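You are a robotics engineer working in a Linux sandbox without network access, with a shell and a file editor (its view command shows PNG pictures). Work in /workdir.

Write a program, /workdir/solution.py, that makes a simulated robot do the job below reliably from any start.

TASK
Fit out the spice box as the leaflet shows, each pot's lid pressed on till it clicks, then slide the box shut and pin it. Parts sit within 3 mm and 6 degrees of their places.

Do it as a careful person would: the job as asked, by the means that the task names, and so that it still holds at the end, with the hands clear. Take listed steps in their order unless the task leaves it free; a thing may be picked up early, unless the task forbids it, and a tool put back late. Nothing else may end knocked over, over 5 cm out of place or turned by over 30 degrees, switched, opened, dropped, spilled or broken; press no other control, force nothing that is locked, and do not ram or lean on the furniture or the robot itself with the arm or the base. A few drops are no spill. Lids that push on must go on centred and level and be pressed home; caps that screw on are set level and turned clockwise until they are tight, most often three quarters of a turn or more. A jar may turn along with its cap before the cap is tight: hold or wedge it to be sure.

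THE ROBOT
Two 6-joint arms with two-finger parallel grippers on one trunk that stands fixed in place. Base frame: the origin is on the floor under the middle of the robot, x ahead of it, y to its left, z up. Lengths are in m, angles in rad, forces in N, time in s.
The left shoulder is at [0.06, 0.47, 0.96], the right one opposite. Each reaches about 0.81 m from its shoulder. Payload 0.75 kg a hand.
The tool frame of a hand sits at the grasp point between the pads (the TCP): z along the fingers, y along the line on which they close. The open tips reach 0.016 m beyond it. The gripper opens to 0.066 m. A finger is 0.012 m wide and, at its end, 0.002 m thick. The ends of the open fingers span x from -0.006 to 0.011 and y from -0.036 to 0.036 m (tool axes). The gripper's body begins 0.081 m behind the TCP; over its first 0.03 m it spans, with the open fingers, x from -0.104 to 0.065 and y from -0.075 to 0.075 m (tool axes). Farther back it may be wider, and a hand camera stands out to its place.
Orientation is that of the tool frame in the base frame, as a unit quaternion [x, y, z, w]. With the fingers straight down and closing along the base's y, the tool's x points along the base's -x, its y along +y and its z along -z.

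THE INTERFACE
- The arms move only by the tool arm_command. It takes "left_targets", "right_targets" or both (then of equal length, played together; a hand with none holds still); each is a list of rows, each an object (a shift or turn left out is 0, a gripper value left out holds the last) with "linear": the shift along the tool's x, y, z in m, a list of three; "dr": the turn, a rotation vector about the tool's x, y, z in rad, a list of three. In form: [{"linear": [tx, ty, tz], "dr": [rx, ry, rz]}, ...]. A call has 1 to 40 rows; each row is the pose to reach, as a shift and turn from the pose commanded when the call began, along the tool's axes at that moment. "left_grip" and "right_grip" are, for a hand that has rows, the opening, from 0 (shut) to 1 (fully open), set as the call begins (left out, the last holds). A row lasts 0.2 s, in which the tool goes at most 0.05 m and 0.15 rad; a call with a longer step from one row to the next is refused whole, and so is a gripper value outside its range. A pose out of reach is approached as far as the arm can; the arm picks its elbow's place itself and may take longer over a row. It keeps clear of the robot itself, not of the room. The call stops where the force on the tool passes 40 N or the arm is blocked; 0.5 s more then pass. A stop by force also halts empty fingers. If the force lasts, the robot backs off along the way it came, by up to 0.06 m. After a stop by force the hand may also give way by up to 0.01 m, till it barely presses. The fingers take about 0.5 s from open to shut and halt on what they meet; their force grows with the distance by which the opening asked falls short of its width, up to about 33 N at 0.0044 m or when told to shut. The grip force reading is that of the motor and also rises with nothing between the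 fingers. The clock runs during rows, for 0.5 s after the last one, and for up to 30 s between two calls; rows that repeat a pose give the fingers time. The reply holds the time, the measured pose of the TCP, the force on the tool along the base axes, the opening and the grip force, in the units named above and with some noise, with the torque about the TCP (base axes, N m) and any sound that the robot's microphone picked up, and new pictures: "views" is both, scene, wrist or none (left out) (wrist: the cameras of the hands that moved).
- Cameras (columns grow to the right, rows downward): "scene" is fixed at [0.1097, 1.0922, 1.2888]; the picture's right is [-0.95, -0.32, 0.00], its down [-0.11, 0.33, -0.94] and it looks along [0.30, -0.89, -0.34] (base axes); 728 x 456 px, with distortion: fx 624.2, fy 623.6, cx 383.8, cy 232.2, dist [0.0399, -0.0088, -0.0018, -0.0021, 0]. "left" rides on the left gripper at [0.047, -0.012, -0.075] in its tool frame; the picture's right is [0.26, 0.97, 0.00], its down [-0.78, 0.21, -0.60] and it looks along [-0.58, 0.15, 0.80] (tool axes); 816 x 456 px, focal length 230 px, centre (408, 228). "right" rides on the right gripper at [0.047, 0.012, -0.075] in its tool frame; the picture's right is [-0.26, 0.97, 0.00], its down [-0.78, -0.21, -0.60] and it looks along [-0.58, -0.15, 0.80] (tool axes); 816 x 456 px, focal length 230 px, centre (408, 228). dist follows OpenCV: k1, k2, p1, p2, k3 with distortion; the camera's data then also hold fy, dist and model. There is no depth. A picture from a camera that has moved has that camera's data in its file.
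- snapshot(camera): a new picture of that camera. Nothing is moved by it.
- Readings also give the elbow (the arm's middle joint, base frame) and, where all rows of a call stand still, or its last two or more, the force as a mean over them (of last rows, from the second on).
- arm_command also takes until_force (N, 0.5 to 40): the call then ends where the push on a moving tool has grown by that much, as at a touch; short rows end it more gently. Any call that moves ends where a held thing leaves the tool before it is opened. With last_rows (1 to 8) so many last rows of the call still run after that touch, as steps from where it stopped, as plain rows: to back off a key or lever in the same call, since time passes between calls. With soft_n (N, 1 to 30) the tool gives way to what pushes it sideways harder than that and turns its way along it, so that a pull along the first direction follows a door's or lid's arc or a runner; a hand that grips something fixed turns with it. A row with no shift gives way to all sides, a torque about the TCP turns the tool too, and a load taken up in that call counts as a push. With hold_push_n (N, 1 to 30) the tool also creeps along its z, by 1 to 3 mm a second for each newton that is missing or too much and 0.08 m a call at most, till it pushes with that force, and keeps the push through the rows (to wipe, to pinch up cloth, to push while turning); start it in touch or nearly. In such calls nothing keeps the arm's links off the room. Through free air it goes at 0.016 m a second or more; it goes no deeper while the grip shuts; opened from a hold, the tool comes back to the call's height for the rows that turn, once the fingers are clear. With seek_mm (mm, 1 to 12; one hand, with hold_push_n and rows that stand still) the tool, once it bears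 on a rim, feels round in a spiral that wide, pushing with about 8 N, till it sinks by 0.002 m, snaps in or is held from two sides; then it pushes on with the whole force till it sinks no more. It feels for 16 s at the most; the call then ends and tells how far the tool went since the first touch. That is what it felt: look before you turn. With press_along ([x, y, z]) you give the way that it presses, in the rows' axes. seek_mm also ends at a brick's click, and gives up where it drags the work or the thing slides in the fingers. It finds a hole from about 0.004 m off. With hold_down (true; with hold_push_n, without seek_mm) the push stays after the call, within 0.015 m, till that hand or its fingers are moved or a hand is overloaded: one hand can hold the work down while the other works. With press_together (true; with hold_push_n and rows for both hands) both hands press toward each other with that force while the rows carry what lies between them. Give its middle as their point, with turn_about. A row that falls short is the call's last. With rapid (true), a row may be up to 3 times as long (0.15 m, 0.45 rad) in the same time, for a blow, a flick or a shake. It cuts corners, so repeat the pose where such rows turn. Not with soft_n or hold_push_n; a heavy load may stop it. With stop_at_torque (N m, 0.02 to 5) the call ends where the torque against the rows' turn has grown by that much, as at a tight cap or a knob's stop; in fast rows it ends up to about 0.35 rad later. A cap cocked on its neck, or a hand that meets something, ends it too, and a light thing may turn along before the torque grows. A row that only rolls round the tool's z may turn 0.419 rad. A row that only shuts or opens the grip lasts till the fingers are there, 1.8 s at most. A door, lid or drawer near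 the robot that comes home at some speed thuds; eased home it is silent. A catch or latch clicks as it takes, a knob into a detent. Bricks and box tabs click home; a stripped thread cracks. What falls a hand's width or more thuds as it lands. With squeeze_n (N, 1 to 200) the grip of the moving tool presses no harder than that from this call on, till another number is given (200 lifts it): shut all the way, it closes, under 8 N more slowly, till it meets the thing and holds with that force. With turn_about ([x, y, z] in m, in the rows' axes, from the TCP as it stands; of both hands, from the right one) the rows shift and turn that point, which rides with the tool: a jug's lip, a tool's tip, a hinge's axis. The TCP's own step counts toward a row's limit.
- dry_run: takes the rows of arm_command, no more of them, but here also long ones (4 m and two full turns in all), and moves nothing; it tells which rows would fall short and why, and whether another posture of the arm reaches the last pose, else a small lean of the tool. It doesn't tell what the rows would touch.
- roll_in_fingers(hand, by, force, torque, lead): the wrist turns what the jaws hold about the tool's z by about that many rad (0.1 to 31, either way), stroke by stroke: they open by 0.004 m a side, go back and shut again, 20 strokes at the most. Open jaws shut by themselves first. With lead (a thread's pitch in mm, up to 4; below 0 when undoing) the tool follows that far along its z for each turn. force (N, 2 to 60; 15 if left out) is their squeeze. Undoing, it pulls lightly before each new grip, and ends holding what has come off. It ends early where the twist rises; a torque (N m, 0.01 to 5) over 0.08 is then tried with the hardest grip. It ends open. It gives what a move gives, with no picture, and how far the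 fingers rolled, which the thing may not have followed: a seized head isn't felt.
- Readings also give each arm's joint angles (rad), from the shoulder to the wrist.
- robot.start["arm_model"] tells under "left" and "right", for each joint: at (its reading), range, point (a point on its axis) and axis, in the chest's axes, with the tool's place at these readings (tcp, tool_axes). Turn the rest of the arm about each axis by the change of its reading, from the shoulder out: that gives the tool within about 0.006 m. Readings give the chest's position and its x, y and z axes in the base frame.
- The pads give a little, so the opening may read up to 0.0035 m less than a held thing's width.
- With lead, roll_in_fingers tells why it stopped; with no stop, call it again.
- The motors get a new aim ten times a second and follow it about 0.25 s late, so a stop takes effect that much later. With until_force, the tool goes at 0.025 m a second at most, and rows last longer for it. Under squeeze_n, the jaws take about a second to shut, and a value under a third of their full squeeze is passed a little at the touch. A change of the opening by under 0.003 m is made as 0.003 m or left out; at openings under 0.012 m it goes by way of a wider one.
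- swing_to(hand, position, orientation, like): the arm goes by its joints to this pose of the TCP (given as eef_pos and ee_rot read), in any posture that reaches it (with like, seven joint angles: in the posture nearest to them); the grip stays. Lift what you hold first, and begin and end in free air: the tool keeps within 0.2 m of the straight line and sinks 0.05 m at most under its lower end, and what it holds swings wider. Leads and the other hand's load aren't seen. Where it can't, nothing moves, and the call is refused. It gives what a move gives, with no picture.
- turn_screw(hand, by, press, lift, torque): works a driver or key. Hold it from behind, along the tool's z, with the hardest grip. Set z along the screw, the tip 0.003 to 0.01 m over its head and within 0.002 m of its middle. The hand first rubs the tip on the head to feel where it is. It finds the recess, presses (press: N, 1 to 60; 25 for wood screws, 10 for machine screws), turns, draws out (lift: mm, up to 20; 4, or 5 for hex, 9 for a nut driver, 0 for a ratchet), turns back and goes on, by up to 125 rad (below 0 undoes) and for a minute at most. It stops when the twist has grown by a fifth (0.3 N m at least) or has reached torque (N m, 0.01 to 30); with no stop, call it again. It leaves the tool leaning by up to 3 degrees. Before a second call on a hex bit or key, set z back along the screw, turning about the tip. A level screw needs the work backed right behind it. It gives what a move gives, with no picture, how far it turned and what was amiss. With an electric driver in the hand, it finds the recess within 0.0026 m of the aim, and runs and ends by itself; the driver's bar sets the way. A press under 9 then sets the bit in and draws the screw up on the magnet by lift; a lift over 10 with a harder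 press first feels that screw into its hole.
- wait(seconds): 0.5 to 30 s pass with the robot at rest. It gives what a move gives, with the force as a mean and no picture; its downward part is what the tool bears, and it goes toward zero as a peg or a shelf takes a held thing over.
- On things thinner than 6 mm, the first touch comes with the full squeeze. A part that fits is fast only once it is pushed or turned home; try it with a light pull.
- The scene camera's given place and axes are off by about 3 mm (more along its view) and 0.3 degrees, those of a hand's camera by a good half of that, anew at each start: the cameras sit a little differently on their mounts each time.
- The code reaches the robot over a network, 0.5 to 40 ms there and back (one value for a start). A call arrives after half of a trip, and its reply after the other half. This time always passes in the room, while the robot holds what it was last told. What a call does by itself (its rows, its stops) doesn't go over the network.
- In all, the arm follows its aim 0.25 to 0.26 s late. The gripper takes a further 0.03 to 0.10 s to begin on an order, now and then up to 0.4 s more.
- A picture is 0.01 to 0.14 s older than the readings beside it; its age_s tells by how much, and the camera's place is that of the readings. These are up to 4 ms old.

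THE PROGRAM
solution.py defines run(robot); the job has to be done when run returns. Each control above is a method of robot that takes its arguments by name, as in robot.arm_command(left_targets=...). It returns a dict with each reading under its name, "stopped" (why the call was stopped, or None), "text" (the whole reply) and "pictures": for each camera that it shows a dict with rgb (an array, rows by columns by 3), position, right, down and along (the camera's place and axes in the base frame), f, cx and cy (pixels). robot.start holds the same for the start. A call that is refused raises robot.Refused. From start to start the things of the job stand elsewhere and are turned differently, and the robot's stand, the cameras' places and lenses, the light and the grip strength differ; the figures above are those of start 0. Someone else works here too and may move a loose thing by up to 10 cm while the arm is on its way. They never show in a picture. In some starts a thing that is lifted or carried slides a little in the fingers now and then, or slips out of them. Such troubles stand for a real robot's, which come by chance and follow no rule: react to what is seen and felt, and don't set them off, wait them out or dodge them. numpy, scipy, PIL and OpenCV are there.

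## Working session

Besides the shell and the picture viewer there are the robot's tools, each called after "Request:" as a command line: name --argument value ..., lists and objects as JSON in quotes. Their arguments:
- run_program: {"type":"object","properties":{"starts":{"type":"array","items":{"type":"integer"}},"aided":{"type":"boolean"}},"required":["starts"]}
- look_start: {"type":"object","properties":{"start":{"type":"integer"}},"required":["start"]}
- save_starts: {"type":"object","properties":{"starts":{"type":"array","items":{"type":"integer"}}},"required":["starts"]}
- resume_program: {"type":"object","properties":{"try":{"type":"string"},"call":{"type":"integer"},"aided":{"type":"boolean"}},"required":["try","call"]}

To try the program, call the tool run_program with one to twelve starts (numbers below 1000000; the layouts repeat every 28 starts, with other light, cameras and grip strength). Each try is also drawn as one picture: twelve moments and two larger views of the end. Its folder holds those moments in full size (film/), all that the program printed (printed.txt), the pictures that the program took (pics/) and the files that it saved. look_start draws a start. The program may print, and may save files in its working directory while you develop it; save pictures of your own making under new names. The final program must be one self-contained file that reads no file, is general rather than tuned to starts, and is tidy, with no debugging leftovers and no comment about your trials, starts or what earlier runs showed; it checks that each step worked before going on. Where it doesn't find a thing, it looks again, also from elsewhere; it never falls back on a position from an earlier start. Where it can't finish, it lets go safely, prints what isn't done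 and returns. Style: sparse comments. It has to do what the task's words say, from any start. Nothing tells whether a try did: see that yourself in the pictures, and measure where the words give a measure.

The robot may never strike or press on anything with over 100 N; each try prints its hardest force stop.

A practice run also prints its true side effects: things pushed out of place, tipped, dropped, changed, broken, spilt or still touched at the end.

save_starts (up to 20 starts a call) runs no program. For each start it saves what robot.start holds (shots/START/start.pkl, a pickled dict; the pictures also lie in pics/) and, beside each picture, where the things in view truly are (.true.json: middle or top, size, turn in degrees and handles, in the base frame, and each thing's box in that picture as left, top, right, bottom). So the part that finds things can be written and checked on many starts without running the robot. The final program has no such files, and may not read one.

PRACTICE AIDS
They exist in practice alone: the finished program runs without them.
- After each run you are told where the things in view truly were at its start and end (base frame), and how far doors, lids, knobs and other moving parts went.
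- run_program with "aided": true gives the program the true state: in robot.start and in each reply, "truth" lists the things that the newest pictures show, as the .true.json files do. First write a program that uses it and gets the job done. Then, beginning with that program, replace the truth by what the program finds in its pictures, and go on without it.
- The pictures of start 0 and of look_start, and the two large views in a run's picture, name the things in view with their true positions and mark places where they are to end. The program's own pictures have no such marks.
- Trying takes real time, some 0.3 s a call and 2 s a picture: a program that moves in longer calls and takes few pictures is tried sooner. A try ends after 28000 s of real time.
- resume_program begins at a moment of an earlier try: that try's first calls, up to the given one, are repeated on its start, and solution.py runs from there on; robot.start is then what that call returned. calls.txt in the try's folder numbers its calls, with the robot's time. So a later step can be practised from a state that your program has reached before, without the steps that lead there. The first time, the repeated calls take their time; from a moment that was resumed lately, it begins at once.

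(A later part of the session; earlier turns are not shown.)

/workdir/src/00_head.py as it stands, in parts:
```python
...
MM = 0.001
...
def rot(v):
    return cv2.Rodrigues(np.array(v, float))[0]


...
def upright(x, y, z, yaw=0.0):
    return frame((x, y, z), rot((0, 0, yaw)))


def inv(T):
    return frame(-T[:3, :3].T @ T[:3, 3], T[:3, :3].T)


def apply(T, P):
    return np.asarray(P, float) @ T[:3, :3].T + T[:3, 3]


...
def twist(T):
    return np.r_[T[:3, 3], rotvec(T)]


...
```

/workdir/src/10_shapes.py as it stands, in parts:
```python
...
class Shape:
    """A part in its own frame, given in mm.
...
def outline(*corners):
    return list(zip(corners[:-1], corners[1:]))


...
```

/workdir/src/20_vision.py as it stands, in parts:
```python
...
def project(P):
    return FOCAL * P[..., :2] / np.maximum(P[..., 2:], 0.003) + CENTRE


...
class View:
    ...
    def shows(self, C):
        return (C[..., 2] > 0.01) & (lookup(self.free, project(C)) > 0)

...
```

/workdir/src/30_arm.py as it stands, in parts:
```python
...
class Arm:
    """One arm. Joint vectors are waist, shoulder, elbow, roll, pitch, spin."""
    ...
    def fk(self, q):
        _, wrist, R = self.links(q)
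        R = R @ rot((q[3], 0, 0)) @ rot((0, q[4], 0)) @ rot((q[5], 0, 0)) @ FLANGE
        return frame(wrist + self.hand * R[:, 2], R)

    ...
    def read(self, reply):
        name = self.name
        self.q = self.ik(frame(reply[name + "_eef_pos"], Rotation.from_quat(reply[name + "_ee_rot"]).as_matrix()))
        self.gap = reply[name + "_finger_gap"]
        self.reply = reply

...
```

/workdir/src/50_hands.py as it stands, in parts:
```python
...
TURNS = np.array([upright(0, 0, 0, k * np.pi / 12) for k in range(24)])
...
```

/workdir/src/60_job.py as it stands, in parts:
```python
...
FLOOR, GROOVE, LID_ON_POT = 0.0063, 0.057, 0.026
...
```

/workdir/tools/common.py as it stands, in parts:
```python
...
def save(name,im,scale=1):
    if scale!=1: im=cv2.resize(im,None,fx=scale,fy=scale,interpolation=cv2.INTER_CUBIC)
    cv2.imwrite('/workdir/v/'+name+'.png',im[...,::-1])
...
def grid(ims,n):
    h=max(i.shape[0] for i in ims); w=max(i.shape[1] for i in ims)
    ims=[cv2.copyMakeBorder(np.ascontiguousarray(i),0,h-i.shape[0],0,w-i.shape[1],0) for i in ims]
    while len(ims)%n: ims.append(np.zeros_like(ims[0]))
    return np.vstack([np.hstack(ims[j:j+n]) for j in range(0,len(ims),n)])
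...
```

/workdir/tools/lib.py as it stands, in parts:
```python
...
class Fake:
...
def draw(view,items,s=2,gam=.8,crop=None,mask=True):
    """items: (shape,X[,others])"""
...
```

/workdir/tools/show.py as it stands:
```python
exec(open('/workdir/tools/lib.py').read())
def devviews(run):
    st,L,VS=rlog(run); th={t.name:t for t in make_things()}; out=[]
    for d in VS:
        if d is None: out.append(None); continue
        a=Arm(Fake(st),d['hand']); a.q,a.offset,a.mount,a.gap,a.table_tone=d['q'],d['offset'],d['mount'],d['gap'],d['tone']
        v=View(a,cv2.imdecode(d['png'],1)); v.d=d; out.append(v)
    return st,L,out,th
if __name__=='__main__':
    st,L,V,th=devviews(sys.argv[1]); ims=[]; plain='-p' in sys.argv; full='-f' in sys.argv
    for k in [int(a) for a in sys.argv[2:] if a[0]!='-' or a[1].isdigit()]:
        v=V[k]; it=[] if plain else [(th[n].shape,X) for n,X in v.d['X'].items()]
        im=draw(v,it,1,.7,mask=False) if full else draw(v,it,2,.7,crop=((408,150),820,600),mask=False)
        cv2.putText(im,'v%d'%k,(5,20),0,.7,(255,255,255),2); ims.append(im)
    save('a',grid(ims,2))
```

```bash
cd /workdir; for s in 119 121 118; do echo "#### $s"; sed -n '/===== fit the lower/,/===== set in the red/p' runs/019_start$s/notes.txt | grep -v "relocate\|take\|CHECK" | cut -c1-150 | head -60; done
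```

```text
#### 119
[51 v25] ===== fit the lower divider
[55 v27]   track box q 0.63 seen 0.37 like 0.61 False
[57 v27] err [ 0.1  0.5  0.6 -1.2  1.9 -2.5]
[58 v27] gap 8.7 [ 0.3  1.1  1.4  1.7 -0.9  6. ]
[60 v28] feel box q 0.70 0.69 seen 0.29 gap 8.7 [ -0.9   0.2  -2.3  18.1 -10.4   0.3]
[62 v29] feel box q 0.76 0.76 seen 0.29 gap 8.7 [ -1.1   0.1  -1.4  11.1 -10.6  -2.8]
[70 v29] fetch lower divider (np.float64(0.39), 0.32)
[72 v30]   track green pot q 0.74 seen 1.00 like 0.59 [ 3.7 16.4 -7.6  1.1  0.1 -0.1]
[74 v31]   track rack q 0.69 seen 0.31 like 0.85 False
[74 v31]   track upper divider q 0.85 seen 0.29 like 0.34 False
[75 v31] err [ 0.2 -0.2  0.2  0.4 -3.6  1.8]
[76 v31] gap 2.7 [-0.3 -0.1  0.6 -1.   0.7  1.8]
[78 v32] feel lower divider q 0.79 0.80 seen 0.35 gap 2.7 [ 0.3 -0.  -0.3 -7.5  0.8  1. ]
[78 v32]   track upper divider q 0.85 seen 0.30 like 0.28 False
[80 v33] feel lower divider q 0.81 0.81 seen 0.36 gap 2.7 [ 0.2 -0.1 -0.3 -2.3  5.2  4.4]
[86 v34] feel lower divider q 0.80 0.81 seen 0.37 gap 2.7 [ 0.4 -0.1 -0.3 -2.4 23.4  6.1]
[86 v34] rel [-1.7 -0.6 67.9  1.2 23.  -0.9] True [ 386.1 -274.8 1566.2]
[90 v35] feel lower divider q 0.81 0.81 seen 0.37 gap 2.7 [ 0.4 -0.1 -0.3 -2.1 26.1  6.4]
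[90 v35] rel [ 0.9 -0.4 67.5 -1.  -3.8 -0.1] True [ 386.  -275.4 1566.2]
[92 v36] feel lower divider q 0.82 0.82 seen 0.37 gap 2.7 [ 0.4 -0.1 -0.3 -2.1 27.8  6.2]
[92 v36] rel [ 0.1  0.1 67.5 -0.1  0.8 -0.3] True [ 385.9 -275.3 1565.6]
[98 v37] feel lower divider q 0.82 0.84 seen 0.37 gap 2.7 [ 0.4 -0.1 -0.3 -4.6 23.8  5.8]
[98 v37] rel [-1.4  0.8 54.5  7.5 -0.4 -1.7] True [ 385.8 -275.1 1566.2]
[102 v38] feel lower divider q 0.83 0.83 seen 0.37 gap 2.7 [ 0.5 -0.1 -0.3 -3.7 30.5  7.3]
[102 v38] rel [-0.2  0.3 54.4 -0.6  8.5  1.3] True [ 385.7 -275.  1568. ]
[108 v39] feel lower divider q 0.86 0.88 seen 0.35 gap 2.7 [ 0.5 -0.1 -0.3 -3.7  5.8  7.3]
[108 v39] rel [ -1.    0.2  45.   -1.5 -24.8   3. ] True [ 385.7 -274.4 1567.7]
[110 v40] feel lower divider q 0.85 0.84 seen 0.29 gap 2.9 [ 0.7 -0.1 -0.3 -8.1 20.8  7.1]
[110 v40] rel [-2.8 -1.3 41.2 -5.5 17.1  0.1] True [ 386.1 -274.2 1569. ]
[116 v41] tamp -7.517189492493914
[118 v42] locate lower divider q 0.37 seen 1.00 like 0.02 [ 2.8  4.9  0.1 -0.4 -1.4 -2.5]
[118 v42] confirm lower divider False [-2.8 -1.3  0. ]
[120 v43] locate lower divider q 0.40 seen 0.74 like 0.08 [-2.5  1.4  0.   1.  -1.   5.6]
[120 v43] confirm lower divider False [0. 0. 0.]
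[123 v44] locate lower divider q 0.40 seen 0.77 like 0.01 [-1.2 -0.5 -0.   1.2 -1.6 18.6]
[123 v44] confirm lower divider False [0. 0. 0.]
[125 v45] locate lower divider q 0.40 seen 0.73 like 0.01 [ 0.9 -2.2  0.   0.2 -0.3  3.5]
[125 v45] confirm lower divider False [0. 0. 0.]
[125 v45] TROUBLE the lower divider is not in its place
[129 v46] tamp -8.247821737270566
[131 v47] locate lower divider q 0.34 seen 1.00 like 0.02 [ 0.4  0.4 -0.1  6.7 -2.  -1.8]
[131 v47] confirm lower divider False [0. 0. 0.]
[133 v48] locate lower divider q 0.50 seen 0.78 like 0.14 [  2.9  -2.7  -0.1   4.6   1.1 -28.7]
[133 v48] confirm lower divider False [0. 0. 0.]
[135 v49]   track pin q 0.70 seen 0.35 like 0.69 [ 1.6  2.9  1.4 -1.6  0.7 -0. ]
[135 v49] locate lower divider q 0.39 seen 0.89 like 0.38 [ 3.4  0.3 -0.  -2.9  4.4 16.8]
[135 v49] confirm lower divider False [0. 0. 0.]
[137 v50] locate lower divider q 0.39 seen 0.91 like 0.38 [ 3.9  0.9  0.1  0.7 -0.7 -1.4]
[137 v50] confirm lower divider False [0. 0. 0.]
[137 v50] TROUBLE the lower divider is not in its place
[141 v51] tamp -7.521899073760219
[143 v52] locate lower divider q 0.40 seen 0.92 like 0.04 [ 2.2  4.   0.2 10.1  1.5  3.8]
[143 v52] confirm lower divider False [0. 0. 0.]
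[145 v53] locate lower divider q 0.41 seen 0.83 like 0.40 [ 2.6 -1.3 -0.   1.1 -1.8 -6.4]
[145 v53] confirm lower divider False [0. 0. 0.]
[147 v54] locate lower divider q 0.42 seen 0.89 like 0.39 [ 4.   3.9  0.1  4.6 -0.4 -7.1]
[147 v54] confirm lower divider False [0. 0. 0.]
[149 v55] locate lower divider q 0.42 seen 0.91 like 0.55 [ 3.7 -6.1  0.1  0.6  1.8  6.8]
[149 v55] confirm lower divider False [0. 0. 0.]
[149 v55] TROUBLE the lower divider is not in its place
#### 121
[51 v25] ===== fit the lower divider
[56 v27] err [0.3 0.3 0.1 0.9 0.4 0.3]
[57 v27] gap 8.7 [ 0.3  0.6  0.9  3.  -1.5  0.3]
[59 v28] feel box q 0.75 0.75 seen 0.30 gap 8.7 [ -1.5   0.1  -0.2  15.9 -15.5  -4.1]
[61 v29] feel box q 0.73 0.73 seen 0.30 gap 8.7 [ -0.9  -0.   -0.4  18.5 -18.   -1.1]
[67 v29] fetch lower divider (np.float64(0.57), 0.32)
[73 v31]   track rack q 0.68 seen 0.30 like 0.89 False
[77 v31] err [ 0.2  0.7  0.8 -0.5 -3.7 -1. ]
[78 v31] gap 3.0 [-0.1  0.8  0.8 -0.3 -0.9  0.4]
[80 v32] feel lower divider q 0.84 0.84 seen 0.36 gap 3.0 [-0.4  0.  -0.8 -5.6  9.3  2.2]
[82 v33] feel lower divider q 0.90 0.92 seen 0.36 gap 3.0 [-0.3  0.  -0.9 -1.  24.8  3.6]
[84 v34] feel lower divider q 0.90 0.92 seen 0.36 gap 3.0 [-0.3  0.  -0.9 -2.6 24.8  4. ]
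[84 v34] rel [-0.9  0.8 66.9  3.7  3.8  0.2] True [ 433.8 -275.9 1567.7]
[88 v35] feel lower divider q 0.91 0.93 seen 0.37 gap 3.0 [-0.2  0.  -0.9 -1.6 32.4  5.1]
[88 v35] rel [-0.8 -0.5 64.8 -0.2  6.2  0.4] True [ 433.6 -275.7 1567.4]
[90 v36] feel lower divider q 0.91 0.93 seen 0.35 gap 3.0 [ 0.1  0.1 -0.8 -2.8 53.9  8.4]
[90 v36] rel [-1.4  0.6 53.9  1.5 23.1 -3.3] True [ 433.5 -275.7 1567.4]
[92 v37] feel lower divider q 0.87 0.90 seen 0.37 gap 3.0 [-0.   0.1 -0.9 -2.6 49.   7.5]
[92 v37] rel [ 0.   0.7 53.6  3.6  0.5  1. ] True [ 433.5 -275.6 1567.2]
[98 v38] feel lower divider q 0.89 0.92 seen 0.37 gap 3.0 [-0.1  0.  -0.9 -3.1 23.8  5.5]
[98 v38] rel [ -0.2  -0.2  45.   -1.2 -28.9   4.2] True [ 433.5 -275.2 1566.8]
[104 v39] feel lower divider q 0.88 0.88 seen 0.36 gap 3.0 [-0.2 -0.1 -0.8  3.1 18.8 32.2]
[104 v39] rel [ -0.5   5.4  32.7   8.8  -0.8 -21. ] True [ 434.7 -274.6 1566.3]
[106 v40] feel lower divider q 0.82 0.82 seen 0.31 gap 3.0 [  0.3  -0.2  -0.8   2.  -20.7  28.5]
[106 v40] rel [  0.6   0.2  24.9   2.7 -36.5   2.6] True [ 435.  -274.8 1565.3]
[112 v41] feel lower divider q 0.54 0.60 seen 0.42 gap 3.0 [  -1.2   -0.7   -1.4   -7.5 -240.7   30.2]
[112 v41]   track box q 0.67 seen 0.41 like 0.97 False
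[112 v41] rel [   8.1   -0.3   13.9   16.2 -218.2   -6.1] True [ 435.4 -274.8 1567.8]
[113 v41] push 2 [ -0.6  -1.5  -5.8 -14.4   9.3   1.7]
[114 v41] push 5 [ -0.7  -1.6  -4.  -11.8   4.3   7.9]
[116 v42] feel lower divider q 0.44 0.44 seen 0.31 gap 3.0 [  -1.6   -0.4   -1.4   -8.1 -267.1   14.8]
[116 v42]   track box q 0.68 seen 0.40 like 0.31 False
[116 v42] rel [ 1.8 -0.9  4.6 -5.1 -7.2 -6.3] False [ 435.3 -274.7 1567.7]
[122 v43] tamp -10.409288562931218
[124 v44] locate lower divider q 0.42 seen 0.89 like 0.00 [ 5.   4.5  0.1  7.9  1.  25.6]
[124 v44] confirm lower divider False [ 1.8 -0.9  0. ]
[126 v45] locate lower divider q 0.49 seen 0.76 like 0.01 [ 1.2  1.1 -0.  -2.3  1.   8.1]
[126 v45] confirm lower divider False [0. 0. 0.]
[128 v46] locate lower divider q 0.46 seen 1.00 like 0.17 [-1.2  4.3 -0.  -4.8  1.6  8.7]
[128 v46] confirm lower divider False [0. 0. 0.]
[130 v47] locate lower divider q 0.49 seen 0.78 like 0.01 [-3.5  4.6 -0.1 -2.  -0.4 -6.1]
[130 v47] confirm lower divider False [0. 0. 0.]
[130 v47] TROUBLE the lower divider is not in its place
[134 v48] tamp -9.109855031715796
[136 v49] locate lower divider q 0.41 seen 1.00 like 0.13 [ 0.7  3.8  0.2  1.1 -0.4 15. ]
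[136 v49] confirm lower divider False [0. 0. 0.]
[138 v50] locate lower divider q 0.49 seen 0.73 like 0.01 [ 0.9  1.1 -0.  -1.9  0.9  5.3]
[138 v50] confirm lower divider False [0. 0. 0.]
[140 v51] locate lower divider q 0.49 seen 1.00 like 0.16 [-0.8  3.9  0.  -0.2 -0.1  5.8]
[140 v51] confirm lower divider False [0. 0. 0.]
[142 v52] locate lower divider q 0.46 seen 0.87 like 0.16 [-1.   1.7 -0.1 -2.4 -1.5 -9.3]
[142 v52] confirm lower divider False [0. 0. 0.]
[142 v52] TROUBLE the lower divider is not in its place
[146 v53] tamp -8.47973082259812
[148 v54] locate lower divider q 0.41 seen 0.93 like 0.06 [ 1.7  3.8  0.2  5.5  2.1 20.1]
[148 v54] confirm lower divider False [0. 0. 0.]
[150 v55] locate lower divider q 0.44 seen 0.85 like 0.17 [ 0.6  3.7 -0.   0.3  2.7  7.9]
[150 v55] confirm lower divider False [0. 0. 0.]
[152 v56] locate lower divider q 0.46 seen 0.87 like 0.17 [-1.1  1.9 -0.1 -3.9 -1.4 -8.2]
[152 v56] confirm lower divider False [0. 0. 0.]
#### 118
[51 v25] ===== fit the lower divider
[63 v28] err [ 0.7  0.5 -0.1  5.  -6.  -3.4]
[64 v28] gap 13.6 [-0.3 -0.4 -0.5  2.8 -2.2 -1.3]
[66 v29] feel sliding lid q 0.79 0.79 seen 0.57 gap 13.6 [-0.1 -0.   0.   3.2 -4.1  0.3]
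[68 v30] feel sliding lid q 0.78 0.78 seen 0.57 gap 13.6 [-0.1 -0.  -0.   2.7 -3.9  0.7]
[76 v32]   track box q 0.12 seen 0.38 like 0.00 False
[81 v32] err [ 0.3 -0.3  0.1  1.2 -3.  -3.5]
[82 v32] gap 0.0 [-0.4 -1.3 -1.  -0.8  3.9 -3.6]
[83 v32] TROUBLE the fingers did not close on the box as they should
[100 v36] err [ 0.1 -0.  -0.2  2.4  0.1  0.4]
[101 v36] gap 8.7 [-0.6 -0.7 -1.2  0.5  0.7 -2.1]
[103 v37] feel box q 0.77 0.77 seen 0.28 gap 8.7 [-0.3  0.   0.6 13.9 -3.5 -0.9]
[105 v38] feel box q 0.73 0.74 seen 0.28 gap 8.8 [-0.5 -0.1  0.3 30.8 -5.3 -1.4]
[111 v38] fetch lower divider (np.float64(0.67), 0.32)
[119 v40]   track rack q 0.65 seen 0.40 like 0.89 False
[124 v40] err [ 0.4 -0.9  0.3 -2.8  0.4 -1.9]
[125 v40] gap 2.9 [ 0.5 -0.3  0.1 -2.7  0.4 -1.9]
[127 v41] feel lower divider q 0.94 0.93 seen 0.41 gap 2.9 [ 0.7  0.  -0.5  2.9 26.5  4.2]
[129 v42] feel lower divider q 0.87 0.90 seen 0.41 gap 2.9 [ 1.1  0.1 -0.5  1.8 64.4  7.1]
[135 v43] feel lower divider q 0.86 0.87 seen 0.41 gap 2.9 [ 0.8  0.1 -0.5  0.  38.7  3.8]
[135 v43] rel [ -0.7   1.8  65.4   7.5 -25.6   5. ] True [ 459.2 -276.4 1834.6]
[140 v44] feel lower divider q 0.86 0.88 seen 0.42 gap 2.9 [ 1.   0.1 -0.5 -0.5 54.6  6.6]
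[140 v44] rel [-0.6  0.2 67.2  5.6 15.5  1.1] True [ 459.1 -276.5 1835.2]
[145 v45] feel lower divider q 0.84 0.87 seen 0.42 gap 2.9 [ 0.9  0.1 -0.5 -0.  51.4  5.7]
[145 v45] rel [-0.6  0.4 53.4  0.6 -6.  -3.1] True [ 459.  -276.5 1835.9]
[147 v46] feel lower divider q 0.84 0.89 seen 0.37 gap 2.9 [ 2.1  0.1 -0.5  0.6 52.1  8.4]
[147 v46] rel [-0.8 -0.1 47.5  0.6  0.3  1.5] True [ 458.9 -276.4 1835.6]
[152 v47] feel lower divider q 0.85 0.88 seen 0.43 gap 2.9 [ 2.6  0.  -0.5  0.9 52.2 12.7]
[152 v47] rel [-0.1  0.3 45.7 -0.7  1.3 -3.7] True [ 459.  -276.9 1837. ]
[155 v48] feel lower divider q 0.84 0.87 seen 0.49 gap 2.9 [ 2.5 -0.1 -0.4  3.5 51.5 38.2]
[155 v48] rel [ -0.3  -0.2  36.2  -1.3  -0.6 -22.8] True [ 458.9 -276.8 1837.3]
[161 v49] feel lower divider q 0.67 0.78 seen 0.45 gap 2.9 [   2.1    0.    -1.1   -0.6 -142.2   25.1]
[161 v49] rel [   5.3    0.8   28.6    8.2 -193.7   12.9] True [ 458.8 -276.9 1837.3]
[163 v50] feel lower divider q 0.63 0.74 seen 0.50 gap 3.1 [   3.7    0.1   -0.4  -20.6 -466.3   19. ]
[163 v50] rel [   7.4   -1.1   22.7   21.4 -327.7   11.7] True [ 459.2 -276.6 1836.8]
[169 v51] tamp -9.345728705810297
[171 v52] locate lower divider q 0.48 seen 0.87 like 0.00 [ 3.2  5.  -0.1  2.3 -3.4 -8.5]
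[171 v52] confirm lower divider False [ 7.4 -1.1  0. ]
[173 v53] locate lower divider q 0.65 seen 0.80 like 0.00 [  1.   -1.2  -0.   -0.2  -0.9 -13.3]
[173 v53] confirm lower divider True [ 1.  -1.2 -0. ]
[173 v53] ===== fit the upper divider
[173 v53] fetch upper divider (np.float64(1.35), 0.48)
[186 v55] err [-0.1 -0.1  1.1  0.9  1.2  0.3]
[187 v55] gap 2.9 [-0.2 -0.5  2.1 -6.1  2.5  3.3]
[189 v56] feel upper divider q 0.84 0.85 seen 0.37 gap 2.9 [-0.1 -0.2 -1.2 -1.6  7.4  1.1]
[191 v57] feel upper divider q 0.83 0.82 seen 0.38 gap 2.9 [-0.1 -0.2 -1.2 -2.6  3.6  3.8]
[197 v58] feel upper divider q 0.84 0.86 seen 0.39 gap 2.9 [-0.1 -0.2 -1.2 -2.8 -0.3  4.7]
[197 v58] rel [-0.9 -0.3 66.7  1.7 -0.4 -4.8] True [ 459.4 -275.8 1837.7]
[199 v59] feel upper divider q 0.83 0.79 seen 0.39 gap 2.9 [-0.1 -0.3 -1.2 -1.5  3.7  4.7]
[199 v59] rel [ 0.4 -0.1 69.   1.3  2.4 -5.7] True [ 459.3 -275.7 1837.4]
[205 v60] feel upper divider q 0.85 0.85 seen 0.39 gap 2.9 [ 0.  -0.3 -1.2 -1.  14.5  7.1]
[205 v60] rel [-0.1  0.3 54.6 -1.3 13.  -2.3] True [ 459.1 -275.8 1837.4]
[208 v61] feel upper divider q 0.83 0.88 seen 0.39 gap 2.9 [-0.1 -0.3 -1.2 -1.3  4.6  6.1]
[208 v61] rel [ 0.  -0.2 44.9  1.9 -7.9  1.8] True [ 459.2 -275.7 1837.8]
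[214 v62] feel upper divider q 0.86 0.88 seen 0.35 gap 2.9 [-0.  -0.3 -1.2 -1.5  7.1  6. ]
[214 v62] rel [ 0.2 -0.9 33.7  1.8 -3.1 -2.5] True [ 459.1 -275.8 1838.4]
[218 v63] feel upper divider q 0.86 0.87 seen 0.31 gap 2.9 [-0.1 -0.3 -1.2 -1.3  7.8  7.3]
[218 v63] rel [ 0.3 -0.4 22.5  1.6  1.5 -3.8] True [ 459.1 -275.9 1838.6]
[221 v64] feel upper divider q 0.89 0.91 seen 0.23 gap 2.9 [ 0.1 -0.2 -1.2 -1.1 17.   9.1]
[221 v64] rel [-0.8 -0.2  9.4  1.3  8.3 -2.5] True [ 459.  -276.  1840.4]
```

```bash
cd /workdir && export OMP_NUM_THREADS=1 && python3 tools/show.py 019_start119 38 39 40 42 -f
```

```text
(no output)
```

View /workdir/v/a.png

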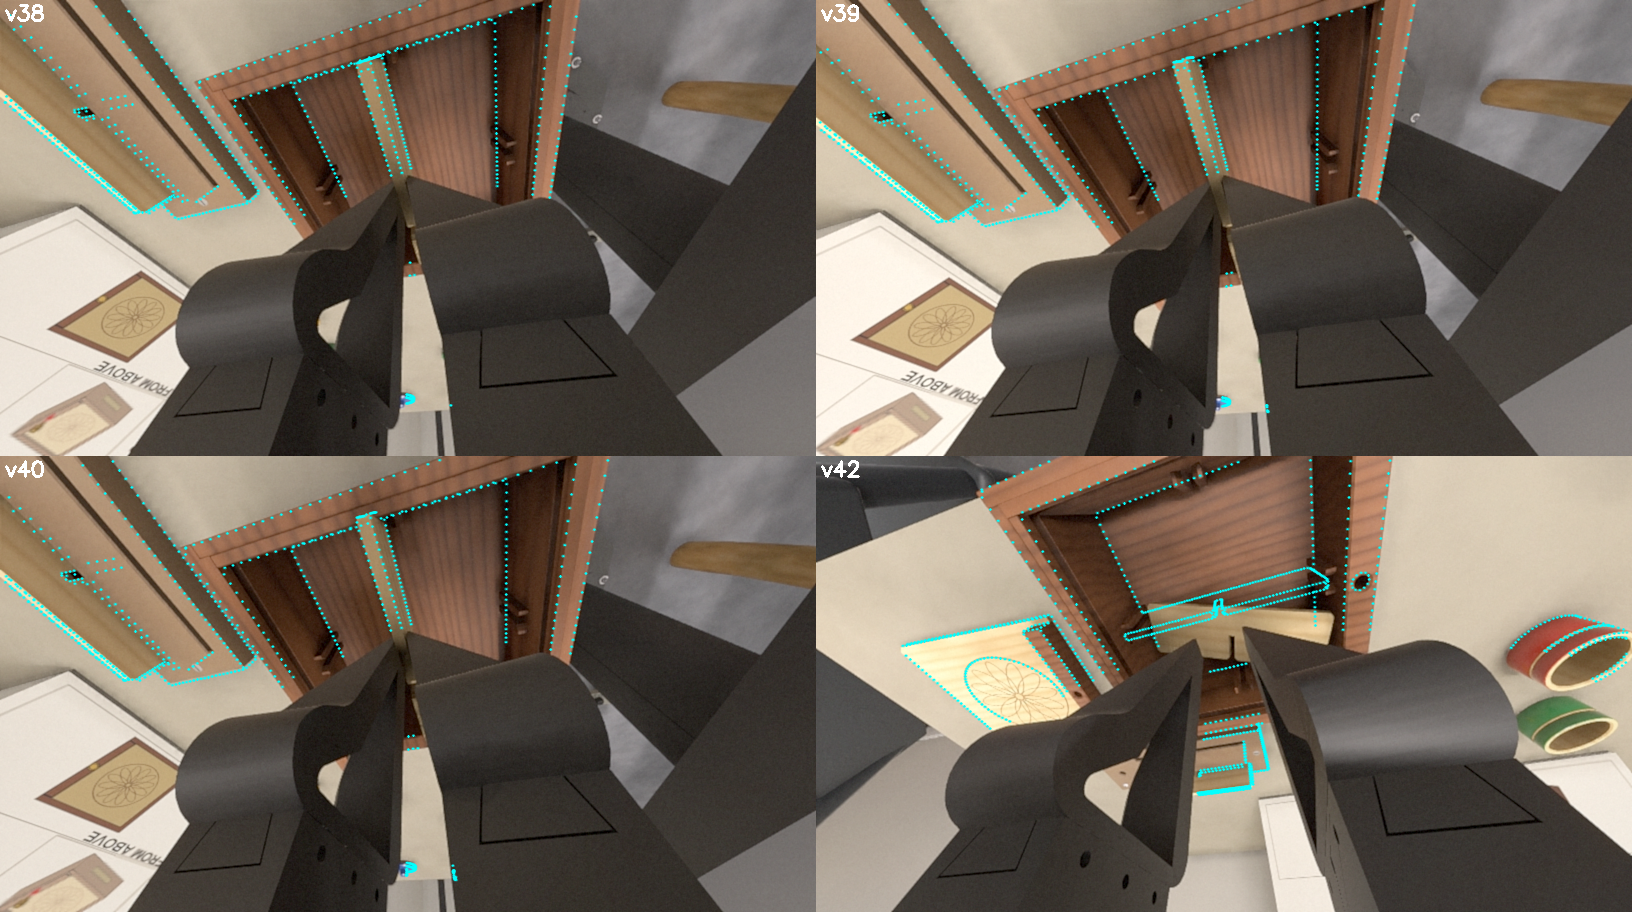

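```bash
cd /workdir && export OMP_NUM_THREADS=1 && cat > tools/trace.py <<'EOF'
exec(open('/workdir/tools/show.py').read().split("if __name__")[0])
def trace(run,name,seatf,hmax=70):
    st,L,V,th=devviews(run); a=Arm(Fake(st),'right'); out=[]
    idx=[k for k,v in enumerate(V) if v is not None and v.d['held']==name and 'box' in v.d['X']]
    for k in idx:
        v=V[k]; d=v.d; cam=v.camera; box=cam@d['X']['box']; loc=d['mount']@d['X'][name]
        nxt=next((w.d['n'] for w in V[k+1:] if w is not None),len(L))
        for n in range(d['n']-1,nxt-1):
            rep=L[n][1]; a.read(rep); T=a.fk(a.q+d['offset'])@loc; rel=inv(box)@T
            seat=seatf(rel); o=twist(inv(seat)@rel)*1000
            if np.hypot(*o[:2])<30 and o[2]<hmax: out.append((n+1,k if n==d['n']-1 else None,o,np.array(rep['right_force']),rep['right_finger_gap']*1000,a.q))
    return out
def divseat(yaw):
    S=upright(-.0025,0,FLOOR,yaw)@TURNS[::12]
    return lambda rel:min(S,key=lambda s:np.linalg.norm(twist(inv(s)@rel)[3:]))
if __name__=='__main__':
    np.set_printoptions(precision=1)
    for s in sys.argv[2:]:
        print('##',s)
        for n,k,o,f,g,q in trace(s,sys.argv[1]+' divider',divseat(0 if sys.argv[1]=='lower' else np.pi/2),57):
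            if o[2]>19: print(n,'v%s'%k if k else '   ',' '.join('%6.1f'%x for x in o),'| F',' '.join('%5.1f'%x for x in f),'| %.1f'%g)
EOF
python3 tools/trace.py lower 019_start119 019_start121 019_start118 019_start112 019_start114
```

```text
## 019_start119
93       -0.8    1.7   53.7    6.7    5.4    2.1 | F  -1.9  -1.7   2.7 | 2.7
94        0.9   -0.1   53.5   -0.4   -1.7    6.3 | F  -0.3   0.6   2.7 | 2.7
95       -0.7    1.5   53.2    6.7   -0.3    0.8 | F  -0.4  -0.3   1.7 | 2.7
96       -0.6    0.6   52.7    3.9   -0.3   -2.1 | F  -1.1   0.0   3.6 | 2.7
97       -1.1    0.9   53.9    4.0    2.5   -2.1 | F   1.1  -0.1  -6.0 | 2.7
98 v37   -1.4    0.8   54.5    7.5   -0.4   -1.7 | F  -0.7  -0.8  -6.1 | 2.7
99       -0.0   -0.8   56.0   -1.0    2.5   -1.9 | F   2.7   0.2  -4.4 | 2.7
101        0.4    0.2   55.2   -1.1   -0.4    3.8 | F   1.8   0.9   3.1 | 2.7
102 v38   -0.2    0.3   54.4   -0.6    8.5    1.3 | F   0.8   1.8   3.7 | 2.7
103       -1.6   -0.3   46.1   -0.8    2.9    2.4 | F   0.3   0.3   5.7 | 2.7
104       -1.7   -0.1   45.8   -0.8    2.9    1.0 | F   0.4  -1.6   4.8 | 2.7
105       -0.8    0.4   45.6    0.8   -1.3   -6.1 | F  -0.7  -1.6   5.7 | 2.7
106       -1.2   -0.5   44.9   -3.6    0.1    2.3 | F   0.4  -1.0   5.0 | 2.7
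107       -0.9   -0.3   44.8   -2.2   -1.3    1.0 | F   0.3  -2.6   2.8 | 2.7
108 v39   -1.0    0.2   45.0   -1.5  -24.8    3.0 | F  -1.1  -3.4   4.2 | 2.7
109       -2.0   -1.8   41.7  -10.2    1.3   -0.1 | F  -9.4  -7.0  14.3 | 2.9
110 v40   -2.8   -1.3   41.2   -5.5   17.1    0.1 | F  -8.4  -8.1  12.4 | 2.9
111       -1.3   -0.4   35.8    7.3   18.6   -4.1 | F  -5.3  -4.2   2.9 | 11.9
## 019_start121
89       -0.4    0.4   54.4   -0.7    0.8   -0.1 | F   0.6   1.9   2.1 | 3.0
90 v36   -1.4    0.6   53.9    1.5   23.1   -3.3 | F   0.8   1.7   2.3 | 3.0
91       -0.1    0.5   53.4    1.8    4.1   -0.3 | F   9.2   4.3  -3.7 | 3.0
92 v37    0.0    0.7   53.6    3.6    0.5    1.0 | F   8.8   5.5  -3.6 | 3.0
93       -0.9   -0.2   46.8    2.1    2.1    3.4 | F  -0.3   0.4   4.5 | 3.0
94       -0.9   -0.4   46.3    2.1    2.2    0.6 | F   2.1  -0.3   5.0 | 3.0
95       -1.2    0.1   45.3    2.2    2.2   -2.3 | F   1.3  -0.2   3.5 | 3.0
96       -0.8    0.4   45.2    2.1   -0.6   -5.1 | F   0.4  -1.3   5.5 | 3.0
97       -0.2   -0.4   44.9   -2.5   -4.7    1.8 | F   2.1   0.0   3.9 | 3.0
98 v38   -0.2   -0.2   45.0   -1.2  -28.9    4.2 | F   1.0  -1.3   4.1 | 3.0
99       -1.4   -1.9   40.4   -2.6    0.6   -1.9 | F -10.4  -7.4   9.7 | 3.0
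100       -0.7   -3.5   39.4  -11.2   -1.6   -2.2 | F   0.0  -2.7  15.2 | 3.3
101       -0.4   -2.7   38.1   -5.4    0.9   -3.5 | F  -1.9  -3.9  13.4 | 3.0
102        0.7    5.2   30.5   20.4    8.2    3.8 | F   1.5  -0.8   3.4 | 3.0
103       -0.3    5.1   31.6   15.9    4.1    3.7 | F   4.9   3.0  -5.8 | 3.0
104 v39   -0.5    5.4   32.7    8.8   -0.8  -21.0 | F   4.3   3.7  -5.4 | 3.0
105       -0.5    0.3   24.4    1.5    3.7   -1.6 | F  -7.8  -3.1   3.8 | 3.0
106 v40    0.6    0.2   24.9    2.7  -36.5    2.6 | F  -7.2  -3.8   2.8 | 3.0
118        2.2   -1.3   44.7   -3.6   -6.4   -3.3 | F   0.4   0.2  -5.9 | 12.0
## 019_start118
141       -1.4   -0.2   55.2    0.6   -0.3    2.1 | F   0.9   0.8   3.6 | 2.9
142       -1.9    1.3   54.0    3.6    2.2    4.9 | F  -0.5  -1.6   2.1 | 2.9
143        0.8    0.3   53.5    0.5   -3.2   -3.6 | F   1.1  -0.8   3.5 | 2.9
144        0.2    0.3   53.5    0.5   -3.2   -3.6 | F  -3.7   0.0   2.1 | 2.9
145 v45   -0.6    0.4   53.4    0.6   -6.0   -3.1 | F  -1.0  -0.8   1.7 | 2.9
146        0.2    0.0   47.5    1.2   -0.4    2.4 | F  -0.5  -1.3   4.9 | 2.9
147 v46   -0.8   -0.1   47.5    0.6    0.3    1.5 | F  -0.3  -1.2   4.9 | 2.9
148       -0.7   -0.2   47.3   -1.0   -0.9    1.4 | F   0.6   0.2   4.1 | 2.9
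149       -1.0    0.3   46.6   -1.8    3.4   -0.2 | F   3.5  -0.5   3.3 | 2.9
150       -0.6    0.5   45.8   -0.6    1.8    1.4 | F  -2.0  -2.6   2.8 | 2.9
151       -0.3    0.4   45.7   -0.7    1.9    2.6 | F  -0.9  -2.0   3.3 | 2.9
152 v47   -0.1    0.3   45.7   -0.7    1.3   -3.7 | F  -1.7  -2.1   2.4 | 2.9
153        0.0   -0.6   37.1   -4.1   -0.9    4.8 | F   0.2  -1.2   6.1 | 2.9
154       -0.0    0.3   36.4    0.3    0.0    3.3 | F   0.0  -1.4   3.6 | 2.9
155 v48   -0.3   -0.2   36.2   -1.3   -0.6  -22.8 | F   0.4  -1.7   2.9 | 2.9
156       -0.9   -0.7   25.6   -0.5    1.1   -1.4 | F  -0.3  -0.4   3.5 | 2.9
157       -1.0   -0.2   25.3   -0.5    1.1   -1.4 | F   2.8   0.0   4.8 | 2.9
158       -0.8    0.7   24.6    3.9    2.1   -1.3 | F   3.6  -1.0   3.3 | 2.9
159       -0.3    0.9   24.5    3.5   -0.7    0.3 | F  -1.7  -2.3   2.8 | 2.9
160       -0.2    0.3   24.5    0.7   -0.4    0.2 | F   2.0  -0.6   4.2 | 2.9
161 v49    5.3    0.8   28.6    8.2 -193.7   12.9 | F   0.8  -2.4   3.8 | 2.9
163 v50    7.4   -1.1   22.7   21.4 -327.7   11.7 | F  -6.3  -3.6  10.1 | 3.1
## 019_start112
84        0.0    0.1   55.1    0.6    3.1    0.1 | F   1.7   1.6   3.5 | 3.1
85 v35   -1.0    0.1   54.6    0.1   27.4   -1.9 | F   1.0   1.6   3.2 | 3.1
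86       -0.6    0.7   53.7    2.3    3.7    3.9 | F   0.2   1.6   3.3 | 3.1
87       -0.4    1.3   53.4    6.0   -1.2   -0.3 | F  -2.9  -0.4   2.2 | 3.1
88        1.0   -1.2   52.4   -2.1   -7.3    3.9 | F   2.8   1.8   1.4 | 3.1
89       -1.2    0.9   53.0    5.2    3.3   -1.6 | F   9.5   3.2  -3.9 | 3.1
90       -0.0    0.3   53.1    2.8   -3.6   -1.6 | F   8.9   3.8  -3.6 | 3.1
91 v36    0.6    0.3   53.3    2.5   -5.6   -0.9 | F   8.6   3.5  -4.4 | 3.1
92       -1.0    0.2   46.2    1.4    6.2   -2.3 | F   2.6  -0.2   2.9 | 3.1
93       -0.6    0.3   45.5    0.6    0.5   -2.3 | F  -1.0   0.2   3.2 | 3.1
94        0.1    0.6   45.1    2.9   -2.7    0.6 | F  -0.3  -0.5   3.6 | 3.1
95        0.2    0.1   44.2    0.1   -2.3    3.3 | F   3.0   0.0   2.9 | 3.1
96 v37   -0.5   -0.3   44.2   -0.4   -6.3    1.4 | F   3.2   0.5   3.4 | 3.1
97       -0.6    0.8   35.6    5.3    3.2   -3.1 | F   1.1  -0.9   3.4 | 3.1
98       -0.0   -0.1   34.4   -0.8    1.1    4.0 | F   2.9   1.1   3.8 | 3.1
99 v38   -0.4    0.1   34.1   -2.0    7.9    4.5 | F   2.5   0.1   2.4 | 3.1
100       -0.1   -0.3   25.9   -1.7    0.6    4.5 | F  -1.8  -0.2   6.8 | 3.1
101 v39   -0.3   -0.2   25.5    0.4   -7.9    1.7 | F  -0.9   0.7   5.7 | 3.1
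111       -0.2   -0.2   39.3   -0.1   -0.4   -0.3 | F  -0.6  -0.3  -5.4 | 12.0
## 019_start114
118        0.5    0.1   55.4   -1.2   -1.9    0.2 | F   1.7   1.5   3.5 | 2.9
119 v40    0.1    0.0   55.3   -1.2    2.6    0.3 | F   0.9   1.9   3.2 | 2.9
120       -0.9    0.3   45.5    1.4    3.0   -0.3 | F   1.4   2.3   3.5 | 2.9
121       -1.2    0.9   44.8    1.4    3.1   -0.3 | F   1.5   1.8   3.0 | 2.9
122       -0.9    0.3   44.2   -1.5    0.3   -0.5 | F   0.8   1.0   3.4 | 2.9
123       -0.9    0.3   44.1   -1.5    0.3   -0.5 | F  -1.3  -0.5   2.3 | 2.9
124       -0.7    0.8   43.3    3.9   -8.3   -6.1 | F  -3.7  -1.7   1.5 | 2.9
125 v41   -0.8    1.0   43.4    2.7   -6.0   -4.1 | F  -3.0  -1.4   1.2 | 2.9
126       -1.1    0.5   34.8    2.8    5.8    3.9 | F  -1.2  -2.3   2.7 | 2.9
127       -0.6   -0.4   34.6    1.4    1.6   -0.4 | F   1.1   1.1   2.5 | 2.9
128       -0.6   -0.4   34.6   -0.1    0.2   -0.4 | F  -1.8   1.1   1.3 | 2.9
129       -0.6   -0.3   34.5   -0.1    0.2   -0.5 | F   2.2   0.0   1.5 | 2.9
130       -0.4    0.3   34.6    6.7   -7.1   -1.7 | F  -1.9  -0.7   2.5 | 2.9
131 v42   -0.8    0.4   34.7    5.4   -7.4   -0.7 | F  -0.8   0.2   1.6 | 2.9
132       -1.0    0.2   23.6    5.5   -1.1   -1.4 | F   2.9  -0.3   3.7 | 2.9
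133       -1.0    0.4   22.5    2.8    4.7   -0.1 | F   1.1  -2.4   2.2 | 2.9
134       -1.0    0.3   22.2    1.4    3.4   -0.2 | F   0.6   1.3   2.4 | 2.9
135       -1.0   -0.3   21.0   -5.9   -0.6   -0.5 | F   4.1   1.6   2.1 | 2.9
136       -0.8    3.0   22.4   11.2   -1.1   -4.2 | F   0.4  -1.5  -6.3 | 2.9
137 v43   -1.2    0.8   22.4    9.7    7.9   -7.5 | F  -1.2  -1.9  -6.6 | 2.9
148       -1.4    0.5   39.4    1.2   18.9   -0.2 | F  -1.4  -0.9  -5.0 | 11.8
```

```bash
cd /workdir && export OMP_NUM_THREADS=1 && python3 tools/show.py 019_start118 46 47 48 49 -p
```

```text
(no output)
```

View /workdir/v/a.png

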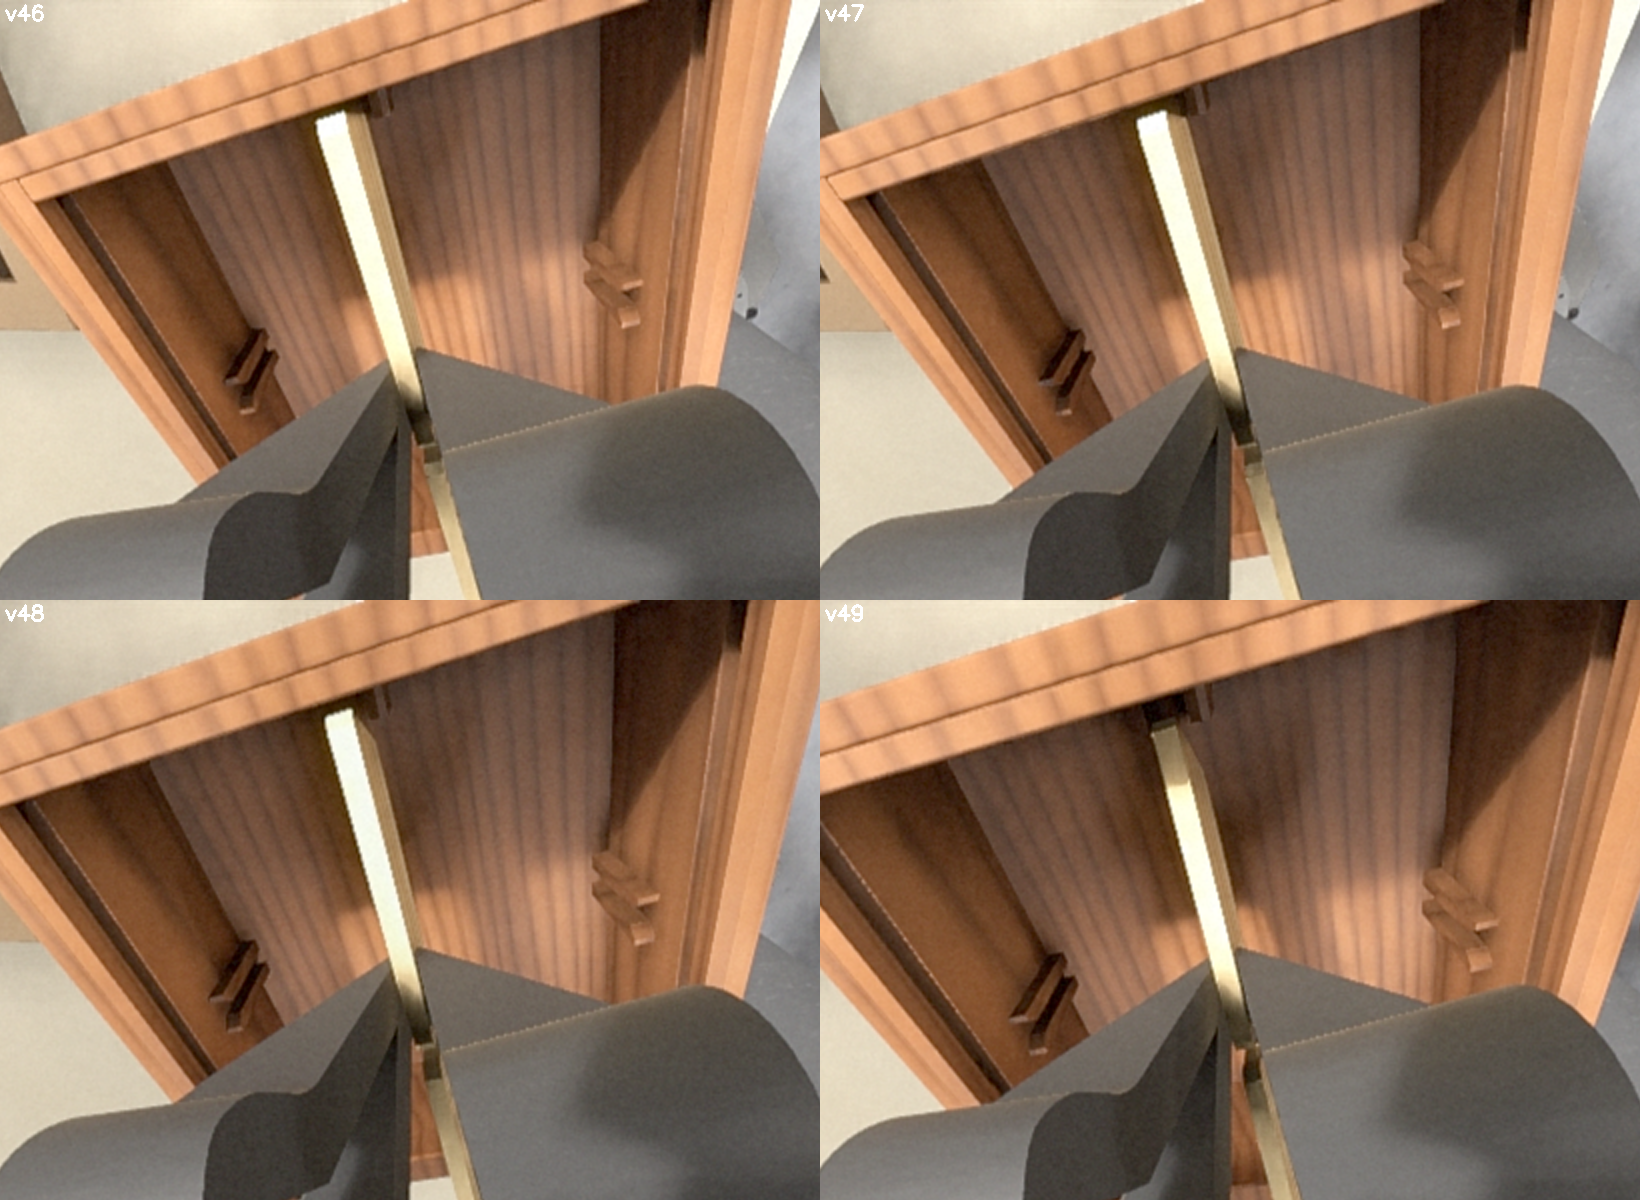

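```bash
cd /workdir && export OMP_NUM_THREADS=1 && cat > t.py <<'EOF'
exec(open('/workdir/tools/show.py').read().split("if __name__")[0])
def ribs(gap=2.4,t=2.5,z1=43,z2=49,mouth=4.5,deep=5,cx=-2.5):
    L=[]
    for k in range(4):
        R=rot((0,0,k*np.pi/2))
        for s in (-1,1):
            x=62-deep
            P=[(x,s*gap,6.3),(x,s*gap,z1),(x,s*mouth,z2),(x,s*(mouth+t),z2-.8),(x,s*(gap+t),z1),(x,s*(gap+t),6.3)]
            l=outline(*P)+[((x,s*mouth,z2),(62,s*mouth,z2)),((x,s*(mouth+t),z2-.8),(62,s*(mouth+t),z2-.8))]
            L+=[np.array(e)@R.T+(cx,0,0) for e in l]
    return Shape(L,step=1.2)
if __name__=='__main__':
  ims=[]
  for run,k in (('019_start118',47),('019_start118',52),('019_start119',42)):
    st,L,V,th=devviews(run); v=V[k]; X=v.d['X']['box']; print({c:(p['f'],p['cx'],p['cy']) for c,p in st['pictures'].items()})
    rb=ribs()
    for c in ((-2.5,60,35),(-2.5,-60,35),(-62,0,35),(57,0,35)):
        u=project(apply(X,np.array(c)*MM))
        if v.shows(apply(X,np.array([c])*MM))[0]:
            ims.append(draw(v,[],6,.5,crop=(u,400,400),mask=False)); ims.append(draw(v,[(rb,X)],6,.5,crop=(u,400,400),mask=False))
  save('a',grid(ims[:16],4))
EOF
python3 t.py
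```

```text
{'scene': (570.2, 383.8, 232.2), 'right': (229.7, 408.0, 228.0), 'left': (229.7, 408.0, 228.0)}
{'scene': (570.2, 383.8, 232.2), 'right': (229.7, 408.0, 228.0), 'left': (229.7, 408.0, 228.0)}
{'scene': (624.2, 383.8, 232.2), 'right': (229.7, 408.0, 228.0), 'left': (229.7, 408.0, 228.0)}
```

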